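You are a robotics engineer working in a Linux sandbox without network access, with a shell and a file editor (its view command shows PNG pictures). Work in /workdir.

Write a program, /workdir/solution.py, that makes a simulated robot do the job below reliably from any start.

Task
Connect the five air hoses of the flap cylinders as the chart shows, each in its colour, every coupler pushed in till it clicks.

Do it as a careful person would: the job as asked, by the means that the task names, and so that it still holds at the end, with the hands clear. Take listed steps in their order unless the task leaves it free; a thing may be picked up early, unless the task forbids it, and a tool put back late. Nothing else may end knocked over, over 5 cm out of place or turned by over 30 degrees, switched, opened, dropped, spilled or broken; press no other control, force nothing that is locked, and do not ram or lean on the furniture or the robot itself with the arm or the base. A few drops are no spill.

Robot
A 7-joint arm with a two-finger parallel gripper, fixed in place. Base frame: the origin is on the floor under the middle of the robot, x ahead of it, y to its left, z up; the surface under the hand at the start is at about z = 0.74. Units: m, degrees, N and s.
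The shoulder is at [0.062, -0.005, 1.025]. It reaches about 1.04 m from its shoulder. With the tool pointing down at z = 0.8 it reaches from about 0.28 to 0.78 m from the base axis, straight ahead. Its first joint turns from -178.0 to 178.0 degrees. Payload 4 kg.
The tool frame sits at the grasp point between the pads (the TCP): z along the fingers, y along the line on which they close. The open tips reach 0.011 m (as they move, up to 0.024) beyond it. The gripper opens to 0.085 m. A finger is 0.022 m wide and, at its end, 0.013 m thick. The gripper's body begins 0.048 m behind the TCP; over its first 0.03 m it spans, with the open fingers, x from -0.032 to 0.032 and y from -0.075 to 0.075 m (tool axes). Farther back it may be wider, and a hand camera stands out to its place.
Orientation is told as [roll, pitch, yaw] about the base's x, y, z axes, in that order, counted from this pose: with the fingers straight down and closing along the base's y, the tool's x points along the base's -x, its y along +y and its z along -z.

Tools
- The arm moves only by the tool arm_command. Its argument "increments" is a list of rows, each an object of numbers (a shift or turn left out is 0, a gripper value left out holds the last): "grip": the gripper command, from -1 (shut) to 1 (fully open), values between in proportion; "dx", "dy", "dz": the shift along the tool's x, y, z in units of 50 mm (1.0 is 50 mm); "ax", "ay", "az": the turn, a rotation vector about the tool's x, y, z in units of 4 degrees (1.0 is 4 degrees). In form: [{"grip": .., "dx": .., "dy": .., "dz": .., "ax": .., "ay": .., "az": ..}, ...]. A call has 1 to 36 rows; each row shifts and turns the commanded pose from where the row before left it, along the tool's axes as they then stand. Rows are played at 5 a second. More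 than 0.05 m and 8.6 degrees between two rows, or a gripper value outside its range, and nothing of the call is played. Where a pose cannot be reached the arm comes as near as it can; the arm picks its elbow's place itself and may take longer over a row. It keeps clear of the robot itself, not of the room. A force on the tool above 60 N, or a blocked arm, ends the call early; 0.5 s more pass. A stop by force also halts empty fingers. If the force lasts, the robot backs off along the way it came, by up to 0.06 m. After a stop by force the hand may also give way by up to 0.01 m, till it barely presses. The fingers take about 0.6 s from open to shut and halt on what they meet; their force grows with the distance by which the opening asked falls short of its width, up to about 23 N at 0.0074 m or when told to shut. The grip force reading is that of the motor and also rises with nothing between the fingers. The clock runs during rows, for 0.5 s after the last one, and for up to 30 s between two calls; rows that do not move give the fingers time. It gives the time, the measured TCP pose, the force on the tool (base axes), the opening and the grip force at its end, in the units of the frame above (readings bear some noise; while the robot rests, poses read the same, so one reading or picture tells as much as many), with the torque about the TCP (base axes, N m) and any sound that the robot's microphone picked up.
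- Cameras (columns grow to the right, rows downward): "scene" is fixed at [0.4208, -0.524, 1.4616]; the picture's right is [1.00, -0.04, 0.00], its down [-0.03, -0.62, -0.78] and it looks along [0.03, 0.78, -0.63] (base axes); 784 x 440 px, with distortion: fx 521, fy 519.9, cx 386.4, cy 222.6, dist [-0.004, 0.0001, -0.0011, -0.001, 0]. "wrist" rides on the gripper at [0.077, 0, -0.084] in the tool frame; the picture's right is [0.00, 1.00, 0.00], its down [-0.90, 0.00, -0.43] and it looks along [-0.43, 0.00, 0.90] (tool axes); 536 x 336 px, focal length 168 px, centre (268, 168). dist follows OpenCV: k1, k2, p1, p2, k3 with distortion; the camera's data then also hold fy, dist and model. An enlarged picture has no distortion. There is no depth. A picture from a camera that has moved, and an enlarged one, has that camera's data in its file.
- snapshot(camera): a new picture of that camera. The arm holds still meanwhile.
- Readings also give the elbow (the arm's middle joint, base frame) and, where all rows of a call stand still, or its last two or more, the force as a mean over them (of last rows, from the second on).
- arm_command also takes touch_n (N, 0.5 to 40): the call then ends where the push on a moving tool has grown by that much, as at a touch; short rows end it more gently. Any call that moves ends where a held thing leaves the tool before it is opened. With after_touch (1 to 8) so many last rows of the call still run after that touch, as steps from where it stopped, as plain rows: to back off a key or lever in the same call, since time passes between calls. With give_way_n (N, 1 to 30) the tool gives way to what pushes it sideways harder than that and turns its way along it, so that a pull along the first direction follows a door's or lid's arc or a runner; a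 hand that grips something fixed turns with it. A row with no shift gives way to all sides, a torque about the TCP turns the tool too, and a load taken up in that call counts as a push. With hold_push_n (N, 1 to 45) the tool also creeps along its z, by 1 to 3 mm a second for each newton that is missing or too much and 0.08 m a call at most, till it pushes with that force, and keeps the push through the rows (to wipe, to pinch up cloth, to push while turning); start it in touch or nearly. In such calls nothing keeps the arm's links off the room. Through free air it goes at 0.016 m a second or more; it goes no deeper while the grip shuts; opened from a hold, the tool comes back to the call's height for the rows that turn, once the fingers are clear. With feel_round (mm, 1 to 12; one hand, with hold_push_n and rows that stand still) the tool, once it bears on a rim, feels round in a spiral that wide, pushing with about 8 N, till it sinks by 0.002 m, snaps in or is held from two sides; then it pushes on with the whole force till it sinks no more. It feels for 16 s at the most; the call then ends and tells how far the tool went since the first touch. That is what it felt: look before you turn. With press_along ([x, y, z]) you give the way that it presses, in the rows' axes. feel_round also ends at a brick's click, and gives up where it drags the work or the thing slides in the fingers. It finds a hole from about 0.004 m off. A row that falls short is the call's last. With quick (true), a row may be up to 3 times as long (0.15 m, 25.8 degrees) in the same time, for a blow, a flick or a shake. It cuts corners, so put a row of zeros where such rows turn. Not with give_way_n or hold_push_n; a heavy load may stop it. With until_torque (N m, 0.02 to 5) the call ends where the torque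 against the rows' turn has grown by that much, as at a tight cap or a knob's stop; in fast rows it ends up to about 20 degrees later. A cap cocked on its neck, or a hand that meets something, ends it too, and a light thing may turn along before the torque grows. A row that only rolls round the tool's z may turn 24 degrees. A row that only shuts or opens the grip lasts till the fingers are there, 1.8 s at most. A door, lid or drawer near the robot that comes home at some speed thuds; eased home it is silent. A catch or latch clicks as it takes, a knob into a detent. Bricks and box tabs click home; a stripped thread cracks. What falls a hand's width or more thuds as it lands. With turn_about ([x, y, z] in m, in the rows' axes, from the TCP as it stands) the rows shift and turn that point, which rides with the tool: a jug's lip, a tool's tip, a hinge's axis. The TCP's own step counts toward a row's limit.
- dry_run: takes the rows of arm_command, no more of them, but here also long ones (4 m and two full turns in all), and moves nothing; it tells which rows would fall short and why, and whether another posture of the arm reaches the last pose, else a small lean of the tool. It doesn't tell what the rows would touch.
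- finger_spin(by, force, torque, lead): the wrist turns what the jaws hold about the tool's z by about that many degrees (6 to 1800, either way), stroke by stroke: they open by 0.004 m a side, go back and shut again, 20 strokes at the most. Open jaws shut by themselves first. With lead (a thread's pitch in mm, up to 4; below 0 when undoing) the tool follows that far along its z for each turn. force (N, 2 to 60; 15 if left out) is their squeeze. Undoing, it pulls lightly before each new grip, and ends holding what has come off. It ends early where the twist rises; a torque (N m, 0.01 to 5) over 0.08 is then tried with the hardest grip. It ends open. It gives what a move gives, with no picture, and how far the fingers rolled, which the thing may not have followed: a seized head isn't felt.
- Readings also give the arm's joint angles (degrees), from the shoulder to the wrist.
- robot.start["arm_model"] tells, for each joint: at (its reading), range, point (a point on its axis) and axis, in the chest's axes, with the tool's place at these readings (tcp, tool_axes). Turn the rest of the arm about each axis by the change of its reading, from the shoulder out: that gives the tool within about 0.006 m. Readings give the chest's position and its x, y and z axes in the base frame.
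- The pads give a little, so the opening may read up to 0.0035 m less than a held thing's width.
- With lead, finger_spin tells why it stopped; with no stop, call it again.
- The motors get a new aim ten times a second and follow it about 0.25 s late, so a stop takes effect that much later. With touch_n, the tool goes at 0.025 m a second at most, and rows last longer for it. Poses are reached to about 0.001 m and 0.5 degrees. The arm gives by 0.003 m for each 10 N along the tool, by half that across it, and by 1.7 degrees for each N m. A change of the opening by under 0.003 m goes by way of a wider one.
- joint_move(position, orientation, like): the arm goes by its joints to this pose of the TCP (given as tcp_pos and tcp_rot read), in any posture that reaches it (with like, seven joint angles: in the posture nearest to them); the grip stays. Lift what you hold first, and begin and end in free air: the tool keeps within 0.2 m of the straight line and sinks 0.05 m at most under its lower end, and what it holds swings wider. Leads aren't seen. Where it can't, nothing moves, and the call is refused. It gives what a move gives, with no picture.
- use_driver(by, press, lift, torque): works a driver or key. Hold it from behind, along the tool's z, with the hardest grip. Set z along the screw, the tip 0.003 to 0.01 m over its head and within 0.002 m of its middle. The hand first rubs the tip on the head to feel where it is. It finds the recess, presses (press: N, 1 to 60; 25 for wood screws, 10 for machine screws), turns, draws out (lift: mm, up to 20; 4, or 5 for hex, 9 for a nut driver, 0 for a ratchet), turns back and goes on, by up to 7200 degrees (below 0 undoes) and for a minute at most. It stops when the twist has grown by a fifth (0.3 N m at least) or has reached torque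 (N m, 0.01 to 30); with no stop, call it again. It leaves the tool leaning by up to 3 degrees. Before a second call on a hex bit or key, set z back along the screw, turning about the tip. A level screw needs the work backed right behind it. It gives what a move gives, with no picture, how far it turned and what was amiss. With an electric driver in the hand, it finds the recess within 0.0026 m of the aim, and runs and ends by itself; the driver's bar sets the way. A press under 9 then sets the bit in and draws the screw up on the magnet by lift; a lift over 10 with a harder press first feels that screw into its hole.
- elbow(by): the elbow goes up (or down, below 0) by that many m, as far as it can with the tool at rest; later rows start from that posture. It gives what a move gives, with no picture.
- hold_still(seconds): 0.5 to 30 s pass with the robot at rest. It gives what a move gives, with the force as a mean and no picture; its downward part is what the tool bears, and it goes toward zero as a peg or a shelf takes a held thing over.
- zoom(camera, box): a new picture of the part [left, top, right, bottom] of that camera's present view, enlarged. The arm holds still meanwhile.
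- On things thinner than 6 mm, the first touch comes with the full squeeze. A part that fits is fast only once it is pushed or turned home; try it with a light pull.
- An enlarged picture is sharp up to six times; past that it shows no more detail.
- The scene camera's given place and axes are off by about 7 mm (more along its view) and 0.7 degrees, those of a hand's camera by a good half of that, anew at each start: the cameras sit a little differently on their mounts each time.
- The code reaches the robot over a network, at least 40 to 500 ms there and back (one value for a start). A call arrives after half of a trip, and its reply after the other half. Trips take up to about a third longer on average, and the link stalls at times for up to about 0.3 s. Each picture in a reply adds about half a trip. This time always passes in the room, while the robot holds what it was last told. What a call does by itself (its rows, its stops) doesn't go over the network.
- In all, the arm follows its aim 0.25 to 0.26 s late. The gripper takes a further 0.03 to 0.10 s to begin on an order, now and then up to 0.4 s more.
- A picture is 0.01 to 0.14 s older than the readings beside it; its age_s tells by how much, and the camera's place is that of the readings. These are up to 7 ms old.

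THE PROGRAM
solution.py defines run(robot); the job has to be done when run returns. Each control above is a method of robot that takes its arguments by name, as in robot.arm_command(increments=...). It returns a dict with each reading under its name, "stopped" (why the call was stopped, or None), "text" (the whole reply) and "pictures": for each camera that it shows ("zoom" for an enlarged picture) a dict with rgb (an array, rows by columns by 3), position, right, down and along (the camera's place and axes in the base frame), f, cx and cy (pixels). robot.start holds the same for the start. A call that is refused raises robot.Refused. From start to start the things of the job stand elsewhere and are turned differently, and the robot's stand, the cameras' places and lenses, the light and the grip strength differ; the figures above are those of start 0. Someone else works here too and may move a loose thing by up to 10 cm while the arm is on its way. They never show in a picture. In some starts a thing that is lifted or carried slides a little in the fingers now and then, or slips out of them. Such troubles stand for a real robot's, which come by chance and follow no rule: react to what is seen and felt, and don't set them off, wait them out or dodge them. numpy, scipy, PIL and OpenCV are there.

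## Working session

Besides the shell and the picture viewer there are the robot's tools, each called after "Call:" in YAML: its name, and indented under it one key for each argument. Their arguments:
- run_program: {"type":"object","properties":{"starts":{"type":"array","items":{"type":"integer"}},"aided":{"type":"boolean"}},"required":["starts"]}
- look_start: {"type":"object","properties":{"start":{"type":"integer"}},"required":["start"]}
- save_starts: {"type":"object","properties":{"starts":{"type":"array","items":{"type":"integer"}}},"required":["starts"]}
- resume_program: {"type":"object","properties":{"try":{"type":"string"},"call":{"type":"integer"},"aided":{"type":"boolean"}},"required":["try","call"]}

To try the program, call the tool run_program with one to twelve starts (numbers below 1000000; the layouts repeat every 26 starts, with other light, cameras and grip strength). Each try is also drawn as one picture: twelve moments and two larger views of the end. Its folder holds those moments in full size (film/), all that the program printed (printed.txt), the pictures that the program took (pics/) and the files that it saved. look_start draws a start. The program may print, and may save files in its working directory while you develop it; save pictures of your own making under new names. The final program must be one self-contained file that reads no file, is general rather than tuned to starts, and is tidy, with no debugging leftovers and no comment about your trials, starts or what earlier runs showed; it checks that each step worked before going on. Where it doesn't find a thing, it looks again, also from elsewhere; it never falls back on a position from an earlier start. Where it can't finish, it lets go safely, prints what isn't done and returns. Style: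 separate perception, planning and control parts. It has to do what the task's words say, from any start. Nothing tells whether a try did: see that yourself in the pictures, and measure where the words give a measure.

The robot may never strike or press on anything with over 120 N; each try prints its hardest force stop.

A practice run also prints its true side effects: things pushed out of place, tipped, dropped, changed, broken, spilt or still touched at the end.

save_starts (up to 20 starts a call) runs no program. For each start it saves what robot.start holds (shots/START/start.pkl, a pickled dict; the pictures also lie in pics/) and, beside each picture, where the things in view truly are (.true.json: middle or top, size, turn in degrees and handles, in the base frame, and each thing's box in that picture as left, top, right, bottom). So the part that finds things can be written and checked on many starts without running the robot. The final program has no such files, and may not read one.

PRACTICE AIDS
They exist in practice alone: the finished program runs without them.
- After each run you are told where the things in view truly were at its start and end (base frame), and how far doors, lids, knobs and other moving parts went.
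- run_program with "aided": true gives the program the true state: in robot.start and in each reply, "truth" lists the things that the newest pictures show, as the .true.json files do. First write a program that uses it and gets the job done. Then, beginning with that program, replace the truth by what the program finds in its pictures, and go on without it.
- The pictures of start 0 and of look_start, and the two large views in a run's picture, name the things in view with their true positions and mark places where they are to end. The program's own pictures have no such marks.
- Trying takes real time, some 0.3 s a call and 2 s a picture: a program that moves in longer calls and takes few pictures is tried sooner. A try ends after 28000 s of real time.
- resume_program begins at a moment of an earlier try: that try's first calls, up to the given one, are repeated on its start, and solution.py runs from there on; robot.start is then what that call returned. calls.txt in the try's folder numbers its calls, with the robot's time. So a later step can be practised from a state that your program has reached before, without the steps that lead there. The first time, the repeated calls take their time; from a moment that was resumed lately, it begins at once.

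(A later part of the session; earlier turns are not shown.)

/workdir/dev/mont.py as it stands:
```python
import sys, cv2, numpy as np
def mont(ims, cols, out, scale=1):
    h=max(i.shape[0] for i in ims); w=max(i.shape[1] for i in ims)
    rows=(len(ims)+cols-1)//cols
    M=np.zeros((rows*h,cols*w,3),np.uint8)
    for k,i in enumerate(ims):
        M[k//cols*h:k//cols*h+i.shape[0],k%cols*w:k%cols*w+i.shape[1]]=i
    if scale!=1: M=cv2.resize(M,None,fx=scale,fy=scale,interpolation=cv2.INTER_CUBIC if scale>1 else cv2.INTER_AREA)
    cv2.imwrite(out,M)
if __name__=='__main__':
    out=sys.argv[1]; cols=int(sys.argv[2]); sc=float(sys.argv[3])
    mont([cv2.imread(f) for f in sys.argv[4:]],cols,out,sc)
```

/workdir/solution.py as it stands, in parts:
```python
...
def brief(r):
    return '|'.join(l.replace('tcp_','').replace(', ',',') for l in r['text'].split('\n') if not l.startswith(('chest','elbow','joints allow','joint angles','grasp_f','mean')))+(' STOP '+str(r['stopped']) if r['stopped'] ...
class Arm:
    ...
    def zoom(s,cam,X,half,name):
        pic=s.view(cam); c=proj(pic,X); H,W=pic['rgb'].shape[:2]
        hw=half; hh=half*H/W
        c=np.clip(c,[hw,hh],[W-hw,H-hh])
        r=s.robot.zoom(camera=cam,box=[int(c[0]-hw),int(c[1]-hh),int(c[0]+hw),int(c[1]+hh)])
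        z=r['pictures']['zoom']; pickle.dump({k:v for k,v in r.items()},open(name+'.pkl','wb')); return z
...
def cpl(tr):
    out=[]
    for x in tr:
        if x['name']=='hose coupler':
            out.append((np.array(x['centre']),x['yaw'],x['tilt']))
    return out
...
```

View /workdir/dev/a.png

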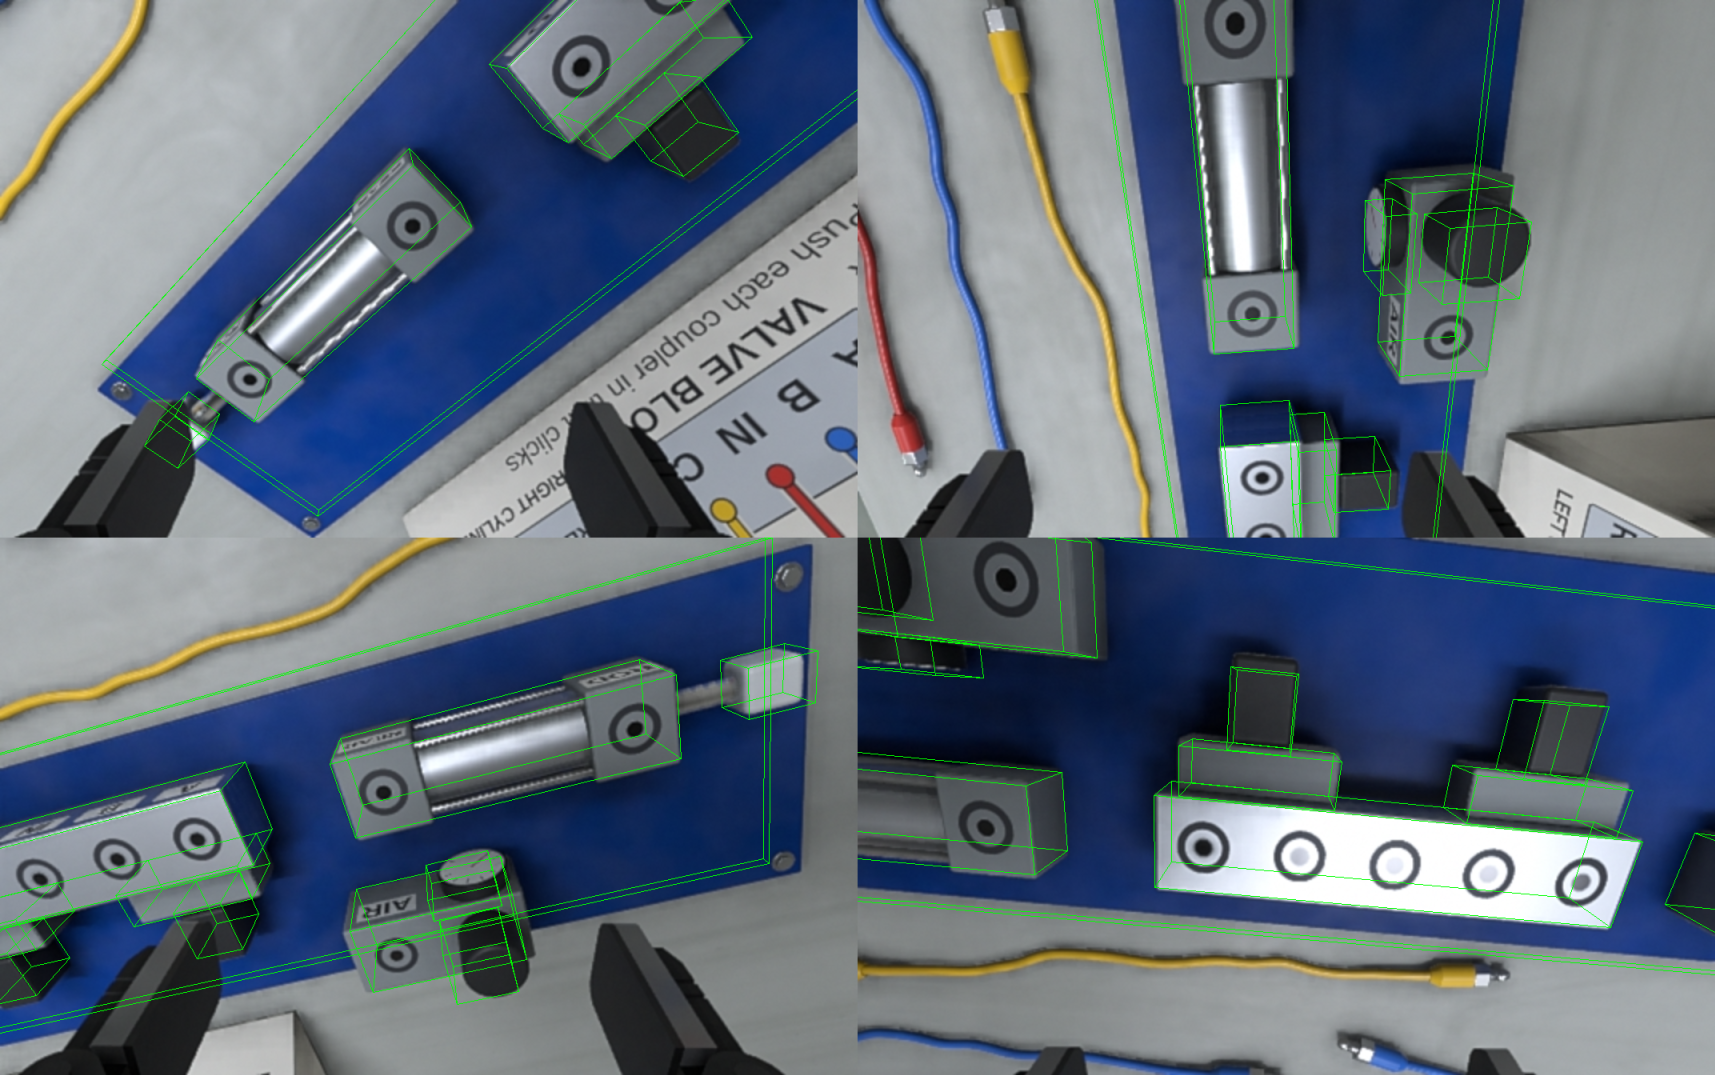

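```bash
cd /workdir; cat > dev/src/10_base.py <<'E'
"""Connects the five air hoses of the flap cylinders as the chart shows.

The file has four parts: the shapes of the things, perception, planning and control.
Lengths are in metres, angles in degrees and forces in newtons.
"""
from dataclasses import dataclass, field
from itertools import product

import cv2
import numpy as np
from scipy import ndimage
from scipy.optimize import least_squares
from scipy.spatial import cKDTree
from scipy.spatial.transform import Rotation

# ======================================================================================
# Shapes of the things
# ======================================================================================

# The rig's own frame has its origin in the mouth of the port IN; u runs to the right along
# the row of ports, v away from the robot and z up.
PORTS = {
    "left ROD": (-0.305, 0.0), "left REAR": (-0.185, 0.0),
    "A": (-0.088, 0.0), "B": (-0.044, 0.0), "IN": (0.0, 0.0), "C": (0.044, 0.0), "D": (0.088, 0.0),
    "right REAR": (0.185, 0.0), "right ROD": (0.305, 0.0),
    "AIR": (-0.165, 0.095),
}
RING_INNER, RING_OUTER = 0.0084, 0.012
BENCH_Z, PLATE_Z = -0.0495, -0.0435
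NOMINAL_BENCH_HEIGHT = 0.74
PLATE = (-0.405, 0.405, -0.055, 0.125)
CHART_FOOT, CHART_LEAN = 0.15, 0.36

# Solid parts as (u from, u to, v from, v to, top).
RIG_BOXES = np.array([
    (*PLATE, PLATE_Z),
    (-0.110, 0.110, -0.021, 0.021, 0.0),       # valve block
    (-0.102, 0.102, 0.021, 0.076, 0.0),        # its solenoids
    (-0.325, -0.165, -0.020, 0.020, 0.0),      # cylinders
    (0.165, 0.325, -0.020, 0.020, 0.0),
    (-0.390, -0.325, -0.013, 0.013, -0.008),   # their rods
    (0.325, 0.390, -0.013, 0.013, -0.008),
    (-0.245, -0.144, 0.072, 0.118, 0.0),       # regulator
    (-0.236, -0.198, 0.077, 0.113, 0.030),     # its knob
    (-0.234, -0.196, 0.058, 0.072, 0.008),     # its gauge
])

# A coupler along its axis, counted from its middle toward its tip.
TIP, NUT_FACE, SLEEVE_FRONT, SLEEVE_BACK, CONE_BACK = 0.0235, 0.0105, 0.0015, -0.0175, -0.0235
SLEEVE_RADIUS, CONE_RADIUS, HOSE_RADIUS = 0.007, 0.0043, 0.0032
SEATED_HEIGHT = 0.0118
HOSE_LENGTH = 0.338
COLOURS = ("red", "blue", "yellow")

# The hand in the tool frame.
TOOL_DOWN = np.diag([-1.0, 1.0, -1.0])
CAMERA_PLACE = np.array([0.0768, 0.0, -0.0841])
CAMERA_AXES = np.array([[0.0, 1.0, 0.0], [-0.9025, 0.0, -0.4307], [-0.4307, 0.0, 0.9025]]).T
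FULL_OPENING = 0.0854
PAD_HALF_WIDTH, PAD_END, PAD_LENGTH = 0.011, 0.0242, 0.0375
WRIST_BEHIND_TCP = 0.3095

UP = np.array([0.0, 0.0, 1.0])


# ======================================================================================
# Geometry
# ======================================================================================

def unit(v):
    v = np.asarray(v, float)
    return v / np.maximum(np.linalg.norm(v, axis=-1, keepdims=True), 1e-12)


def turn(rotation_vector):
    """The matrix of a rotation vector in degrees."""
    return Rotation.from_rotvec(rotation_vector, degrees=True).as_matrix()


def level(azimuth):
    return np.array([np.cos(np.radians(azimuth)), np.sin(np.radians(azimuth)), 0.0])


def azimuth_of(v):
    return float(np.degrees(np.arctan2(v[1], v[0])))


def angle_between(a, b):
    return float(np.degrees(np.arccos(np.clip(unit(a) @ unit(b), -1.0, 1.0))))


def wrapped(angle):
    return (angle + 180.0) % 360.0 - 180.0


def turn_onto(a, b):
    """The least rotation that takes direction a to direction b."""
    return turn(unit(np.cross(a, b)) * angle_between(a, b))


def across(axis):
    """Two unit vectors at right angles to an axis (or to each of an array of axes)."""
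    axis = np.asarray(axis, float)
    helper = np.where(np.abs(axis[..., 2:]) < 0.9, UP, np.array([1.0, 0.0, 0.0]))
    first = unit(np.cross(axis, helper))
    return first, np.cross(axis, first)


def spread_directions(count):
    """Unit vectors spread evenly over the sphere."""
    k = np.arange(count) + 0.5
    z, phi = 1 - 2 * k / count, np.pi * (1 + 5 ** 0.5) * k
    return np.column_stack([np.sqrt(1 - z * z) * np.cos(phi), np.sqrt(1 - z * z) * np.sin(phi), z])


@dataclass
class Pose:
    """A pose of the tool: the place of the TCP and the tool's axes as columns."""
    place: np.ndarray
    axes: np.ndarray

    @classmethod
    def read(cls, reply):
        rotation = Rotation.from_euler("xyz", reply["tcp_rot"], degrees=True).as_matrix()
        return cls(np.array(reply["tcp_pos"], float), rotation @ TOOL_DOWN)

    @classmethod
    def compose(cls, place, yaw, swing):
        """The tool turned by yaw about the vertical, then swung by a level rotation vector."""
        return cls(np.asarray(place, float), turn(swing) @ turn(yaw * UP) @ TOOL_DOWN)

    def yaw_and_swing(self):
        fingers = self.axes[:, 2]
        swing = unit(np.cross(-UP, fingers)) * angle_between(-UP, fingers)
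        return azimuth_of(-(turn(-swing) @ self.axes[:, 0])), swing

    def shifted(self, shift):
        return Pose(self.place + shift, self.axes)

    def to_base(self, points):
        return self.place + np.asarray(points) @ self.axes.T

    def to_tool(self, points):
        return (np.asarray(points) - self.place) @ self.axes

    def wrist(self):
        return self.place - WRIST_BEHIND_TCP * self.axes[:, 2]


@dataclass
class Rig:
    """Where the plate with the ports stands, and each port's measured offset from the drawing."""
    origin: np.ndarray
    yaw: float
    offsets: dict = field(default_factory=dict)

    def __post_init__(self):
        self.axes = turn(self.yaw * UP)
        self.right, self.back = self.axes[:, 0], self.axes[:, 1]

    def to_base(self, points):
        return self.origin + np.asarray(points, float) @ self.axes.T

    def to_rig(self, points):
        return (np.asarray(points) - self.origin) @ self.axes

    def port(self, name):
        return self.to_base([*PORTS[name], 0.0]) + self.offsets.get(name, 0.0)

    def clearance(self, points):
        """The distance of points from the bench and the rig; below zero inside them."""
        local = self.to_rig(points)
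        u, v, z = (local[..., k, None] for k in range(3))
        out_u = np.maximum(RIG_BOXES[:, 0] - u, u - RIG_BOXES[:, 1])
        out_v = np.maximum(RIG_BOXES[:, 2] - v, v - RIG_BOXES[:, 3])
        out_z = z - RIG_BOXES[:, 4]
        outside = np.sqrt(sum(np.maximum(out, 0.0) ** 2 for out in (out_u, out_v, out_z)))
        inside = np.minimum(np.maximum(np.maximum(out_u, out_v), out_z), 0.0)
        return np.minimum((outside + inside).min(axis=-1), local[..., 2] - BENCH_Z)

    def chart_clearance(self, points):
        """The distance of points from the strip behind the plate in which the chart stands."""
        local = self.to_rig(points)
        height = local[..., 2] - BENCH_Z
        return np.maximum(CHART_FOOT + CHART_LEAN * height - local[..., 1], height - 0.27)


E
cat > dev/src/20_view.py <<'E'
# ======================================================================================
# Perception: pictures
# ======================================================================================

class View:
    """A picture with its camera; mount is that camera's error (shift, then rotation vector)."""

    def __init__(self, picture, mount=None, opening=None):
        self.picture, self.opening = picture, opening
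        self.rgb = np.asarray(picture["rgb"], np.float32)
        self.height, self.width = self.rgb.shape[:2]
        self.focal = np.array([picture["f"], picture.get("fy", picture["f"])], float)
        self.centre = np.array([picture["cx"], picture["cy"]], float) - 0.5
        self.distortion = picture.get("dist")
        left, _, right = np.linalg.svd(np.column_stack([picture[k] for k in ("right", "down", "along")]))
        self.given = np.array(picture["position"], float), left @ right
        self.remount(np.zeros(6) if mount is None else mount)

    def remount(self, mount):
        place, axes = self.given
        self.place, self.axes = place + axes @ mount[:3], axes @ turn(mount[3:])

    def tool(self):
        """The tool's pose when a picture of the wrist camera was taken."""
        place, axes = self.given
        tool_axes = axes @ CAMERA_AXES.T
        return Pose(place - tool_axes @ CAMERA_PLACE, tool_axes)

    def depth(self, points):
        return (points - self.place) @ self.axes[:, 2]

    def project(self, points):
        local = (np.asarray(points) - self.place) @ self.axes
        flat = local[..., :2] / np.maximum(local[..., 2:], 1e-3)
        if self.distortion is not None:
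            k1, k2, p1, p2, k3 = self.distortion
            x, y = np.clip(flat[..., 0], -1.5, 1.5), np.clip(flat[..., 1], -1.5, 1.5)
            r2 = x * x + y * y
            gain = 1 + r2 * (k1 + r2 * (k2 + r2 * k3))
            flat = np.stack([x * gain + 2 * p1 * x * y + p2 * (r2 + 2 * x * x),
                             y * gain + p1 * (r2 + 2 * y * y) + 2 * p2 * x * y], axis=-1)
        return flat * self.focal + self.centre

    def rays(self, pixels):
        flat = (np.asarray(pixels, float) - self.centre) / self.focal
        return unit(np.concatenate([flat, np.ones_like(flat[..., :1])], axis=-1) @ self.axes.T)

    def shows(self, pixels, margin=0.0):
        x, y = pixels[..., 0], pixels[..., 1]
        return (x >= margin) & (x <= self.width - 1 - margin) & (y >= margin) & (y <= self.height - 1 - margin)


def sample(image, pixels):
    """The image's values at fractional pixels; outside it, those of its border."""
    shape = pixels.shape[:-1]
    flat = np.clip(pixels.reshape(-1, 2), -1e4, 1e4).astype(np.float32)
    padded = np.resize(flat, (len(flat) // 1024 + 1, 1024, 2))
    values = cv2.remap(image, padded, None, cv2.INTER_LINEAR, borderMode=cv2.BORDER_REPLICATE)
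    return values.reshape(-1, *image.shape[2:])[:len(flat)].reshape(*shape, *image.shape[2:])


def plane_grid(origin, first, second, steps_first, steps_second):
    """Points of a plane, as rows along second by columns along first."""
    return origin + steps_first[None, :, None] * first + steps_second[:, None, None] * second


# ======================================================================================
# Perception: the rig
# ======================================================================================

def find_plate(views, bench_height):
    """The rig's rough pose from its dark blue plate, or None."""
    cell = 0.005
    steps = np.arange(-1.1, 1.1, cell)
    grid = plane_grid((bench_height + PLATE_Z - BENCH_Z) * UP, level(0), level(90), steps, steps)
    votes = np.zeros(grid.shape[:2], np.float32)
    for view in views:
        red, green, blue = np.moveaxis(balanced(view.rgb, white_of(view.rgb)), -1, 0)
        plate = ((blue > 2.2 * red + 0.04) & (blue > 1.6 * green)).astype(np.float32)
        pixels = view.project(grid)
        votes = np.maximum(votes, sample(plate, pixels) * view.shows(pixels))
    half = np.arange(-0.46, 0.461, cell)
    x, y = np.meshgrid(half, half)
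    middle = (PLATE[2] + PLATE[3]) / 2

    def match(yaw):
        u, v = x * level(yaw)[0] + y * level(yaw)[1], y * level(yaw)[0] - x * level(yaw)[1]
        beyond = np.maximum(np.abs(u) - PLATE[1], np.abs(v) - (PLATE[3] - middle))
        kernel = np.where(beyond < 0, 1.0, np.where(beyond < 0.03, -0.7, 0.0)) * (beyond > -0.03)
        score = cv2.filter2D(votes, -1, kernel.astype(np.float32)) / kernel.clip(0).sum()
        row, column = np.unravel_index(score.argmax(), score.shape)
        return score.max(), yaw, grid[row, column]

    rough = max(map(match, np.arange(0, 180, 4.0)), key=lambda m: m[0])
    score, yaw, centre = max(map(match, rough[1] + np.arange(-3, 3.1, 0.5)), key=lambda m: m[0])
    if score < 0.25:
        return None
    if level(yaw + 90) @ centre < 0:
        yaw += 180
    return Rig(centre - middle * level(yaw + 90) - PLATE_Z * UP, wrapped(yaw))


def find_ring(view, guess, reach):
    """The pixel of the port's dark ring that lies within reach of the guess, or None."""
    cell, rim = 0.0004, 0.015
    if not view.shows(view.project(guess + rim * np.array([level(a) for a in range(0, 360, 45)]))).all():
        return None
    steps = np.arange(-int(rim / cell), int(rim / cell) + 1) * cell
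    radius = np.hypot(*np.meshgrid(steps, steps))
    ring = np.clip((RING_OUTER - radius) / cell + 0.5, 0, 1) * np.clip((radius - RING_INNER) / cell + 0.5, 0, 1)
    used = (radius < rim) & (radius > 0.006)
    wide = np.arange(-int((rim + reach) / cell), int((rim + reach) / cell) + 1) * cell
    patch = sample(view.rgb.mean(axis=2), view.project(plane_grid(guess, level(0), level(90), wide, wide)))
    score = cv2.matchTemplate(patch, (1 - ring).astype(np.float32), cv2.TM_CCOEFF_NORMED,
                              mask=used.astype(np.float32))
    score = np.where(np.abs(score) <= 1.0, score, 0.0)
    row, column = np.unravel_index(score.argmax(), score.shape)
    if score.max() < 0.7 or not (0 < row < len(score) - 1 and 0 < column < len(score) - 1):
        return None

    def peak(before, at, after):
        return 0.5 * (before - after) / (before - 2 * at + after)

    found = np.array([column + peak(*score[row, column - 1:column + 2]),
                      row + peak(*score[row - 1:row + 2, column])]) - (len(score) - 1) / 2
    return view.project(guess + np.append(found * cell, 0.0))


def measure_rig(views, rig):
    """Fits the ports and the wrist camera's mount to pictures of the ports from several sides.

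    Gives the rig, the mount and the number of sightings that agree with the fit.
    """
    names, mount, agreeing = list(PORTS), np.zeros(6), 0
    for reach, slack in ((0.018, 1e-5), (0.008, 1e-4), (0.003, 4e-4)):
        sightings = [(view, name, pixel) for view in views for name in names
                     if (pixel := find_ring(view, rig.port(name), reach)) is not None]
        if len(sightings) < 8:
            return rig, mount, 0

        def unpack(x):
            return Rig(x[6:9], x[9], dict(zip(names, slack * x[10:].reshape(-1, 3))))

        def misfit(x):
            for view in views:
                view.remount(x[:6])
            trial = unpack(x)
            errors = [(view.project(trial.port(name)) - pixel) / 0.25 for view, name, pixel in sightings]
            return np.concatenate([*errors, x[:3] / 0.006, x[3:6] / 0.6, x[10:]])

        start = np.concatenate([mount, rig.origin, [rig.yaw], np.zeros(3 * len(names))])
        scale = np.concatenate([[1e-3] * 3, [0.1] * 3, [1e-3] * 3, [0.1], np.ones(3 * len(names))])
        fit = least_squares(misfit, start, x_scale=scale, loss="soft_l1")
        errors = np.linalg.norm(misfit(fit.x)[:2 * len(sightings)].reshape(-1, 2), axis=1)
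        rig, mount, agreeing = unpack(fit.x), fit.x[:6], int((errors < 3.0).sum())
    return rig, mount, agreeing


def white_of(rgb):
    """The colour of the grey surfaces in a picture."""
    pixels = rgb.reshape(-1, 3)
    bright = pixels.mean(axis=1)
    grey = (np.ptp(pixels, axis=1) < 0.35 * bright) & (bright > 0.6 * np.percentile(bright, 90)) & (bright < 240)
    return np.median(pixels[grey] if grey.sum() > 100 else pixels, axis=0)


def balanced(rgb, white):
    return rgb / np.asarray(white, np.float32)


E
cat > dev/util.py <<'E'
import glob,json,pickle,sys,os,cv2,numpy as np
sys.path.insert(0,'/workdir/dev')
from mont import mont
def source(upto=99):
    return ''.join(open(f).read() for f in sorted(glob.glob('/workdir/dev/src/*.py')) if int(os.path.basename(f)[:2])<=upto)
def load(upto=99):
    import types
    m=types.ModuleType('sol'); sys.modules['sol']=m
    open('/tmp/sol_all.py','w').write(source(upto)); exec(compile(source(upto),'/tmp/sol_all.py','exec'),m.__dict__); return m
def picture(png):
    d=json.load(open(png[:-4]+'.json')); d={k:(np.array(v) if isinstance(v,list) else v) for k,v in d.items()}
    d['rgb']=cv2.imread(png)[...,::-1].copy(); return d
E
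cat > dev/t5.py <<'E'
from util import *
import time
S=load()
for s in range(26):
    d=pickle.load(open(f'/workdir/shots/{s}/start.pkl','rb')); out=[]
    for cams in (['scene'],['wrist'],['scene','wrist']):
        t0=time.time(); r=S.find_plate([S.View(d['pictures'][c]) for c in cams],0.74)
        out.append(None if r is None else (r.origin[:2].round(3).tolist(),float(r.yaw)))
    print(s,out,round(time.time()-t0,1))
ds=[pickle.load(open(f,'rb')) for f in sorted(glob.glob('/workdir/runs/005_start0/c?.pkl'))]
t0=time.time(); rig,m,n=S.measure_rig([S.View(d['pictures']['zoom']) for d in ds],S.Rig(np.array([0.54,0.40,0.7895]),-44.0))
print(rig.origin,rig.yaw,m,n,time.time()-t0,{k:(v*1000).round(2).tolist() for k,v in rig.offsets.items()})
E
cd dev; python3 t5.py
```

```text
0 [([0.545, 0.4], -44.5), ([0.54, 0.385], -45.0), ([0.54, 0.395], -45.0)] 1.1
1 [([0.475, 0.41], -44.5), ([0.465, 0.39], -45.0), ([0.47, 0.405], -45.0)] 1.1
2 [([0.52, 0.325], -45.0), ([0.54, 0.325], -45.0), ([0.52, 0.325], -45.0)] 1.2
3 [([0.62, 0.315], -45.5), ([0.61, 0.325], -45.0), ([0.62, 0.315], -45.0)] 1.1
4 [([0.445, 0.365], -44.5), ([0.465, 0.39], -45.0), ([0.446, 0.37], -44.0)] 1.1
5 [([0.515, 0.27], -45.5), ([0.495, 0.285], -45.0), ([0.51, 0.27], -45.0)] 1.1
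6 [([0.515, 0.396], -46.5), ([0.75, 0.17], -45.0), ([0.515, 0.395], -45.5)] 1.1
7 [([0.605, 0.4], -45.0), ([0.6, 0.395], -45.0), ([0.6, 0.4], -45.0)] 1.2
8 [([0.615, 0.245], -45.0), ([0.61, 0.25], -45.0), ([0.615, 0.245], -45.0)] 1.1
9 [([0.62, 0.325], -45.0), ([0.61, 0.325], -45.0), ([0.62, 0.32], -45.0)] 1.1
10 [([0.536, 0.364], -42.5), ([0.535, 0.4], -45.0), ([0.536, 0.369], -43.0)] 1.2
11 [([0.57, 0.37], -45.5), ([0.575, 0.36], -45.0), ([0.57, 0.37], -45.5)] 1.4
12 [([0.55, 0.235], -45.0), ([0.525, 0.26], -45.0), ([0.545, 0.24], -45.0)] 1.2
13 [([0.541, 0.45], -44.0), ([0.535, 0.475], -45.0), ([0.535, 0.455], -44.5)] 1.2
14 [([0.595, 0.36], -45.0), ([0.57, 0.355], -44.5), ([0.586, 0.349], -43.0)] 1.2
15 [([0.54, 0.39], -44.5), ([0.54, 0.405], -44.5), ([0.54, 0.39], -45.0)] 1.4
16 [([0.615, 0.26], -45.0), ([0.62, 0.255], -45.5), ([0.615, 0.26], -45.0)] 1.1
17 [([0.57, 0.22], -45.0), ([0.575, 0.22], -45.0), ([0.57, 0.22], -45.0)] 1.1
18 [([0.56, 0.395], -44.5), ([0.57, 0.435], -45.0), ([0.56, 0.395], -45.0)] 1.2
19 [([0.47, 0.405], -45.0), ([0.465, 0.4], -45.0), ([0.47, 0.405], -45.0)] 1.1
20 [([0.575, 0.28], -45.0), ([0.58, 0.29], -45.0), ([0.575, 0.285], -45.0)] 1.1
21 [([0.565, 0.31], -44.5), ([0.57, 0.28], -45.0), ([0.565, 0.305], -45.0)] 1.1
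22 [([0.57, 0.36], -45.5), ([0.565, 0.365], -45.5), ([0.57, 0.36], -45.5)] 1.1
23 [([0.615, 0.325], -45.5), ([0.6, 0.32], -45.0), ([0.615, 0.32], -45.0)] 1.2
24 [([0.515, 0.27], -45.0), ([0.5, 0.285], -44.5), ([0.51, 0.275], -45.0)] 1.1
25 [([0.515, 0.29], -45.0), ([0.485, 0.3], -45.0), ([0.516, 0.28], -43.5)] 1.3
[0.53414219 0.39178445 0.78929656] -44.996916356745864 [ 9.64690006e-04 -1.88722083e-04 -5.85880629e-03  8.29842052e-02
  2.14518818e-01 -3.44404761e-01] 43 2.459652900695801 {'left ROD': [-0.07, -0.15, -0.07], 'left REAR': [0.09, 0.03, -0.41], 'A': [0.05, -0.01, -0.12], 'B': [0.02, 0.02, -0.07], 'IN': [0.06, -0.01, -0.0], 'C': [-0.01, 0.03, 0.16], 'D': [-0.07, 0.07, 0.18], 'right REAR': [-0.15, 0.14, 0.31], 'right ROD': [-0.0, -0.06, 0.11], 'AIR': [0.08, -0.05, -0.13]}
```

```bash
cd /workdir; cat > dev/src/60_arm.py <<'E'
# ======================================================================================
# Control: the arm
# ======================================================================================

def rows_along(start, poses):
    """The rows of arm_command that lead from a pose through the given ones."""
    rows = []
    for pose in poses:
        shift = start.to_tool(pose.place) / 0.05
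        spin = Rotation.from_matrix(start.axes.T @ pose.axes).as_rotvec(degrees=True) / 4.0
        rows.append(dict(zip(("dx", "dy", "dz", "ax", "ay", "az"), map(float, [*shift, *spin]))))
        start = pose
    return rows


class Arm:
    """Moves the robot and keeps track of its commanded and its measured pose."""

    def __init__(self, robot):
        self.robot = robot
        self.mount = np.zeros(6)
        self.reply = robot.start
        self.pose = self.aim = Pose.read(robot.start)
        self.sounds = []

    @property
    def opening(self):
        return self.reply["opening"]

    @property
    def winding(self):
        """How far the hand is turned against the arm, from one end of the last joint's range."""
        measured = self.reply["joint angles"][6] + 180.0
        return measured + wrapped(winding_of(self.aim) - measured)

    def take(self, reply):
        self.reply, self.pose = reply, Pose.read(reply)
        self.sounds += [line for line in reply["text"].splitlines() if line.startswith("heard")]

    def play(self, poses, rest=1, **options):
        """Goes through the poses, one a row. Tells whether it got to the last."""
        poses = list(poses) + [poses[-1]] * rest
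        for first in range(0, len(poses), 36):
            part = poses[first:first + 36]
            self.take(self.robot.arm_command(increments=rows_along(self.aim, part), **options))
            if self.reply["stopped"] or "out of reach" in self.reply["text"]:
                self.aim = self.pose
                return False
            self.aim = part[-1]
        return True

    def can_follow(self, poses):
        """Whether the arm can go through the poses from where it is."""
        picked = [poses[k] for k in np.unique(np.linspace(0, len(poses) - 1, 30).round().astype(int))]
        return self.robot.dry_run(increments=rows_along(self.aim, picked))

    def set_opening(self, width):
        grip = float(np.clip(2 * width / FULL_OPENING - 1, -1.0, 1.0))
        self.take(self.robot.arm_command(increments=[{"grip": grip}]))

    def camera(self):
        """The wrist camera as it stands, without a picture."""
        shape = self.robot.start["pictures"]["wrist"]
        right, down, along = (self.pose.axes @ CAMERA_AXES).T
        return View({**shape, "position": self.pose.to_base(CAMERA_PLACE),
                     "right": right, "down": down, "along": along}, self.mount)

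    def look(self, point=None, zoom=1.0):
        """A picture of the wrist camera, enlarged around a point if one is given."""
        if point is None:
            picture = self.robot.snapshot(camera="wrist")["pictures"]["wrist"]
        else:
            camera = self.camera()
            size = np.array([camera.width, camera.height])
            half = np.ceil(size / zoom / 2)
            middle = np.clip(camera.project(point).round(), half, size - half)
            box = [int(k) for k in (*(middle - half), *(middle + half))]
            picture = self.robot.zoom(camera="wrist", box=box)["pictures"]["zoom"]
        return View(picture, self.mount, self.opening)


E
cat > dev/src/50_path.py <<'E'
# ======================================================================================
# Planning: paths
# ======================================================================================

ARM_AXIS = np.array([0.06, 0.0, 0.0])


def winding_of(pose):
    """The tool's yaw against the arm's plane, 0 to 360; the last joint's range ends at both ends."""
    return (pose.yaw_and_swing()[0] - azimuth_of(pose.wrist() - ARM_AXIS)) % 360.0


def path(start, goal, step=0.04, turn_step=8.0, laps=0):
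    """Poses, one a row, that ease from start to goal with so many extra turns about the vertical."""
    (yaw, swing), (goal_yaw, goal_swing) = start.yaw_and_swing(), goal.yaw_and_swing()
    yaw_change = wrapped(goal_yaw - yaw) + 360.0 * laps
    fine = np.linspace(0.0, 1.0, 41)

    def at(share):
        return Pose.compose(start.place + share * (goal.place - start.place),
                            yaw + share * yaw_change, swing + share * (goal_swing - swing))

    axes = Rotation.from_matrix([at(share).axes for share in fine])
    fastest_turn = np.degrees((axes[:-1].inv() * axes[1:]).magnitude().max()) * (len(fine) - 1)
    rows = max(np.linalg.norm(goal.place - start.place) / step, fastest_turn / turn_step)
    count = int(np.ceil(rows)) + 2 if rows > 2 else max(int(np.ceil(rows)), 1)
    speeds = np.minimum(np.minimum(np.arange(1, count + 1), np.arange(count, 0, -1)), 2 if rows > 2 else 1)
    return [at(share) for share in np.cumsum(speeds) / speeds.sum()]


def laps_to(start, start_winding, goal, goal_winding):
    """The extra turns about the vertical that take the hand from one winding to the other."""
    arm_turn = wrapped(azimuth_of(goal.wrist() - ARM_AXIS) - azimuth_of(start.wrist() - ARM_AXIS))
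    shortest = wrapped(goal.yaw_and_swing()[0] - start.yaw_and_swing()[0])
    return int(round((goal_winding - start_winding + arm_turn - shortest) / 360.0))


def looking_pose(target, yaw, swing, distance, above_axis=12.0):
    """The tool's pose at which the camera sees the target from that far, clear of the fingers."""
    axes = Pose.compose(np.zeros(3), yaw, swing).axes
    sight = axes @ CAMERA_AXES @ np.array([0.0, -np.sin(np.radians(above_axis)), np.cos(np.radians(above_axis))])
    return Pose(target - distance * sight - axes @ CAMERA_PLACE, axes)


E
cat > dev/collect.py <<'E'
def brief(r):
    return '|'.join(l.replace('tcp_','').replace(', ',',') for l in r['text'].split('\n') if not l.startswith(('chest','elbow','joints allow','grasp_f','mean','ft_','opening')))
def run(robot):
    import pickle,time
    arm=Arm(robot); log=[]
    def go(goal,w=None):
        if w is None: w=winding_of(goal)
        p=path(arm.aim,goal,laps=laps_to(arm.aim,arm.winding,goal,w))
        ok=arm.play(p); print(ok,len(p),'w',round(w),'err',((arm.pose.place-goal.place)*1000).round(1),brief(arm.reply))
    def look(tag,pt=None,z=1):
        v=arm.look(pt,z); log.append((tag,v.picture,arm.opening)); return v
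    rig=find_plate([View(robot.start['pictures']['scene'])],0.74)
    ahead=rig.yaw+90; out=lambda a: -a*rig.right*-1
    go(looking_pose(rig.to_base([0.05,0.2,0.07]),ahead+(25 if arm.winding<180 else -25),45*rig.right,0.5,20))
    look('chart',rig.to_base([0.05,0.2,0.07]),2)
    specs=[(-0.19,0.03,0,35),(-0.19,0.03,-90,0),(0,0,180,0),(0.2,0,90,0),(0.2,0,0,35),(0,0,20,35)]
    if arm.winding<180: specs=specs[::-1]
    views=[]
    for u,v,y,t in specs:
        T=rig.to_base([u,v,0]); go(looking_pose(T,ahead+y,t*rig.right,0.27)); views.append(look('cal',T,2))
    rig,arm.mount,n=measure_rig(views,rig); print(rig.origin,rig.yaw,arm.mount,n,{k:(v*1000).round(1).tolist() for k,v in rig.offsets.items()})
    sides=[1,-1] if arm.winding<180 else [-1,1]
    cps=[np.array(x['centre']) for x in robot.start['truth'] if x['name']=='hose coupler']
    ends=np.array([c for x in robot.start['truth'] if x['name']=='air hose' for c in x['corners']])
    for s in sides:
        T=rig.to_base([0.25*s,-0.13,BENCH_Z])
        for sw,yy in [(-8*rig.right,0),(22*rig.right+15*rig.back,0),(22*rig.right-15*rig.back,0)]:
            go(looking_pose(T,ahead+10*s,sw,0.36,20)); look('survey%d'%s,T,2)
        near=sorted([c for c in cps if rig.to_rig(c)[0]*s>-0.05 and abs(rig.to_rig(c)[0])<0.2 and rig.to_rig(c)[1]<-0.1],key=lambda c:rig.to_rig(c)[1])
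        for c in near[:2]:
            e=ends[np.argmin(np.linalg.norm(ends-c,axis=1))]; d=unit((c-e)*[1,1,0]); yaw=azimuth_of(-d); sw=np.cross(-UP,d)*40
            G=Pose.compose(c,yaw,sw); G=Pose(c-0.012*d+0.019*UP,G.axes)
            R=turn(30*d*np.sign(np.cross(d,UP)@-rig.back))@G.axes
            A=Pose(c+R@G.axes.T@(G.place-c+0.08*UP),R)
            go(A.shifted(0.03*UP)); go(A); look('closeA',c,4)
            print(arm.can_follow(path(arm.aim,G))['text'])
            arm.set_opening(0.034); go(G.shifted(0.035*UP)); look('closeB',c,5)
            if c is near[0] and s==sides[0]:
                H=G.shifted(0.035*UP)
                for k in range(6):
                    H=H.shifted(np.array([0.001,0.0005,-0.002]) if k%2 else np.zeros(3))
                    err=H.place-arm.pose.place; arm.play([Pose(arm.aim.place+err,H.axes@arm.pose.axes.T@arm.aim.axes)]); print('  fine',((arm.pose.place-H.place)*1000).round(1),Rotation.from_matrix(arm.pose.axes@H.axes.T).as_rotvec(degrees=True).round(2))
                print(arm.can_follow(path(arm.aim,G.shifted(np.array([0.6,0,0]))))['text'])
            go(G.shifted(0.12*UP)); arm.set_opening(0.09)
    pickle.dump(dict(log=log,rig=(rig.origin,rig.yaw,rig.offsets),mount=arm.mount,truth=robot.start['truth']),open('log.pkl','wb'))
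E
cat dev/src/*.py dev/collect.py > solution.py
```

```text
(no output)
```

Call:
run_program:
  starts: [4]
  aided: true

```text
start 4: the program crashed; ended at 45 s after 28 calls; force stops 0; side effects: none; picture: runs/009_start4/film.png
truly, at the start (base frame, m): air hose middle [0.149, 0.39, 0.744]; hose coupler middle [0.016, 0.524, 0.747], turned 49.0 degrees; hose coupler middle [0.276, 0.248, 0.747], turned -139.0 degrees; air hose middle [0.16, 0.496, 0.744]; hose coupler middle [0.023, 0.627, 0.747], turned 51.0 degrees; hose coupler middle [0.29, 0.358, 0.747], turned -140.0 degrees; air hose middle [0.326, 0.401, 0.744]; hose coupler middle [0.181, 0.524, 0.747], turned 50.0 degrees; hose coupler middle [0.464, 0.272, 0.747], turned -133.0 degrees; air hose middle [0.571, 0.126, 0.749]; hose coupler middle [0.505, 0.298, 0.753], turned -163.0 degrees; hose coupler middle [0.691, -0.016, 0.747], turned 43.0 degrees; air hose middle [0.502, 0.179, 0.744]; hose coupler middle [0.354, 0.297, 0.747], turned 47.0 degrees; hose coupler middle [0.644, 0.054, 0.747], turned -131.0 degrees
truly, at the end (base frame, m): air hose middle [0.149, 0.39, 0.744]; hose coupler middle [0.276, 0.248, 0.747], turned -139.0 degrees; air hose middle [0.16, 0.496, 0.744]; hose coupler middle [0.29, 0.358, 0.747], turned -140.0 degrees; air hose middle [0.326, 0.401, 0.744]; hose coupler middle [0.464, 0.272, 0.747], turned -133.0 degrees; air hose middle [0.571, 0.126, 0.749]; hose coupler middle [0.505, 0.298, 0.753], turned -163.0 degrees; hose coupler middle [0.691, -0.016, 0.747], turned 43.0 degrees; air hose middle [0.502, 0.179, 0.744]; hose coupler middle [0.354, 0.297, 0.747], turned 47.0 degrees; hose coupler middle [0.644, 0.054, 0.747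], turned -131.0 degrees
65,1.0014]|rot: [11.4,-24.0,53.2]|force: [0.9,0.5,0.4]|joint angles: [15.2,30.7,49.4,89.8,-47.5,84.5,-80.9]
True 6 w 37 err [ 0.1 -0.4  0.2] clock: 35.4|pos: [0.433,0.107,0.9989]|rot: [-19.1,-18.7,58.7]|force: [0.0,0.1,0.3]|joint angles: [63.8,-4.2,43.5,125.7,12.6,31.7,-153.4]
False 12 w 22 err [146.1 -83.3  99.4] clock: 40.4|pos: [0.3778,0.1395,0.9621]|rot: [-30.6,-8.5,76.2]|force: [0.6,0.3,0.2]|joint angles: [-44.5,-6.1,-77.6,135.1,30.6,22.3,-166.5]|out of reach,approached as far as the arm can: row 4 (row 4: the arm would meet the robot's body; short by 0.012 m and 3.0 degrees)
False 9 w 22 err [146.3 -83.2 129.5] clock: 41.3|pos: [0.378,0.1396,0.9622]|rot: [-30.5,-8.6,76.2]|force: [-0.2,0.2,0.5]|joint angles: [-44.4,-5.9,-77.4,135.0,30.5,22.4,-166.4]|out of reach,approached as far as the arm can: row 1 (row 1: the arm would meet the robot's body; short by 0.014 m and 3.0 degrees)
would fall short: row 1, 2, 3, 4, 5, 6, 7, 8, 9, 10, 11, 12 (row 1: the arm would meet the robot's body; short by 0.01 m and 3.0 degrees; another posture of the arm reaches the last pose)
False 12 w 53 err [ 104.9 -112.7  153.8] clock: 44.2|pos: [0.3727,0.144,0.9548]|rot: [-31.2,-6.0,78.2]|force: [0.7,-0.3,0.0]|joint angles: [-57.0,-5.3,-93.4,135.5,37.9,23.6,-173.3]|out of reach,approached as far as the arm can: row 2 (row 2: the arm would meet the robot's body; short by 0.021 m and 7.0 degrees)
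Traceback (most recent call last):
  File "solution.py", line 524, in run
    err=H.place-arm.pose.place; arm.play([Pose(arm.aim.place+err,H.axes@arm.pose.axes.T@arm.aim.axes)]); print('  fine',((arm.pose.place-H.place)*1000).round(1),Rotation.from_matrix(arm.pose.axes@H.axes.T).as_rotvec(degrees=True).round(2))
                                ~~~~~~~~^^^^^^^^^^^^^^^^^^^^^^^^^^^^^^^^^^^^^^^^^^^^^^^^^^^^^^^^^^^^^^^
  File "solution.py", line 446, in play
    self.take(self.robot.arm_command(increments=rows_along(self.aim, part), **options))
              ~~~~~~~~~~~~~~~~~~~~~~^^^^^^^^^^^^^^^^^^^^^^^^^^^^^^^^^^^^^^^^^^^^^^^^^^
Refused: row 1 steps farther than a row can; nothing moved
```

```bash
cd /workdir; cut -c1-230 runs/009_start4/printed.txt | sed 's/|force: [^|]*//; s/|rot: [^|]*//; s/|pos: [^|]*//; s/clock: //'
```

```text
True 11 w 354 err [-0.2  0.1  1. ] 4.3|joint angles: [58.6,-10.1,26.1,108.2,-9.2,37.2,174.5]
True 11 w 330 err [ 1.1  0.2 -0.5] 7.7|joint angles: [79.0,17.2,4.5,119.9,52.8,19.0,103.4]
True 15 w 254 err [-0.3 -0.5  0.1] 11.8|joint angles: [62.5,40.5,3.0,61.9,-1.9,77.5,75.5]
True 14 w 182 err [ 0.1 -0.4 -0. ] 15.7|joint angles: [58.6,32.9,26.2,78.6,-14.6,72.0,13.9]
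True 14 w 111 err [-0.   0.   0.1] 19.6|joint angles: [45.6,43.6,45.6,65.9,-29.9,81.9,-48.7]
True 15 w 40 err [-0.1  0.2 -0. ] 23.8|joint angles: [47.4,23.7,55.4,120.8,-74.8,45.7,-76.7]
True 8 w 23 err [-0.3  0.6 -0.8] 26.5|joint angles: [83.2,10.5,47.2,133.8,-73.2,11.9,-84.3]
[0.44546818 0.36503623 0.7895    ] -44.5 [0. 0. 0. 0. 0. 0.] 0 {}
True 9 w 37 err [-0.2 -0.4 -0.6] 30.0|joint angles: [41.4,47.0,55.8,57.3,-31.0,96.7,-121.4]
True 7 w 72 err [-0.1 -0.4 -1. ] 32.5|joint angles: [15.2,30.7,49.4,89.8,-47.5,84.5,-80.9]
True 6 w 37 err [ 0.1 -0.4  0.2] 35.4|joint angles: [63.8,-4.2,43.5,125.7,12.6,31.7,-153.4]
False 12 w 22 err [146.1 -83.3  99.4] 40.4|joint angles: [-44.5,-6.1,-77.6,135.1,30.6,22.3,-166.5]|out of reach,approached as far as the arm can: row 4
False 9 w 22 err [146.3 -83.2 129.5] 41.3|joint angles: [-44.4,-5.9,-77.4,135.0,30.5,22.4,-166.4]|out of reach,approached as far as the arm can: row 1 
would fall short: row 1, 2, 3, 4, 5, 6, 7, 8, 9, 10, 11, 12 (row 1: the arm would meet the robot's body; short by 0.01 m and 3.0 degrees; another posture of the arm reaches the last pose)
False 12 w 53 err [ 104.9 -112.7  153.8] 44.2|joint angles: [-57.0,-5.3,-93.4,135.5,37.9,23.6,-173.3]|out of reach,approached as far as the arm can: ro
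Traceback (most recent call last):
  File "solution.py", line 524, in run
    err=H.place-arm.pose.place; arm.play([Pose(arm.aim.place+err,H.axes@arm.pose.axes.T@arm.aim.axes)]); print('  fine',((arm.pose.place-H.place)*1000).round(1),Rotation.from_matrix(arm.pose.axes@H.axes.T).as_rotvec(degrees=True).
                                ~~~~~~~~^^^^^^^^^^^^^^^^^^^^^^^^^^^^^^^^^^^^^^^^^^^^^^^^^^^^^^^^^^^^^^^
  File "solution.py", line 446, in play
    self.take(self.robot.arm_command(increments=rows_along(self.aim, part), **options))
              ~~~~~~~~~~~~~~~~~~~~~~^^^^^^^^^^^^^^^^^^^^^^^^^^^^^^^^^^^^^^^^^^^^^^^^^^
Refused: row 1 steps farther than a row can; nothing moved
```

```bash
cd /workdir; P=runs/009_start4/pics; ls $P | grep png | tr '\n' ' '; python3 dev/mont.py dev/a.png 4 0.7 $P/*zoom.png
```

```text
000_scene.png 000_wrist.png 002_zoom.png 005_zoom.png 007_zoom.png 010_zoom.png 012_zoom.png 015_zoom.png 017_zoom.png 020_zoom.png 022_zoom.png 025_zoom.png 029_zoom.png 033_zoom.png 
```

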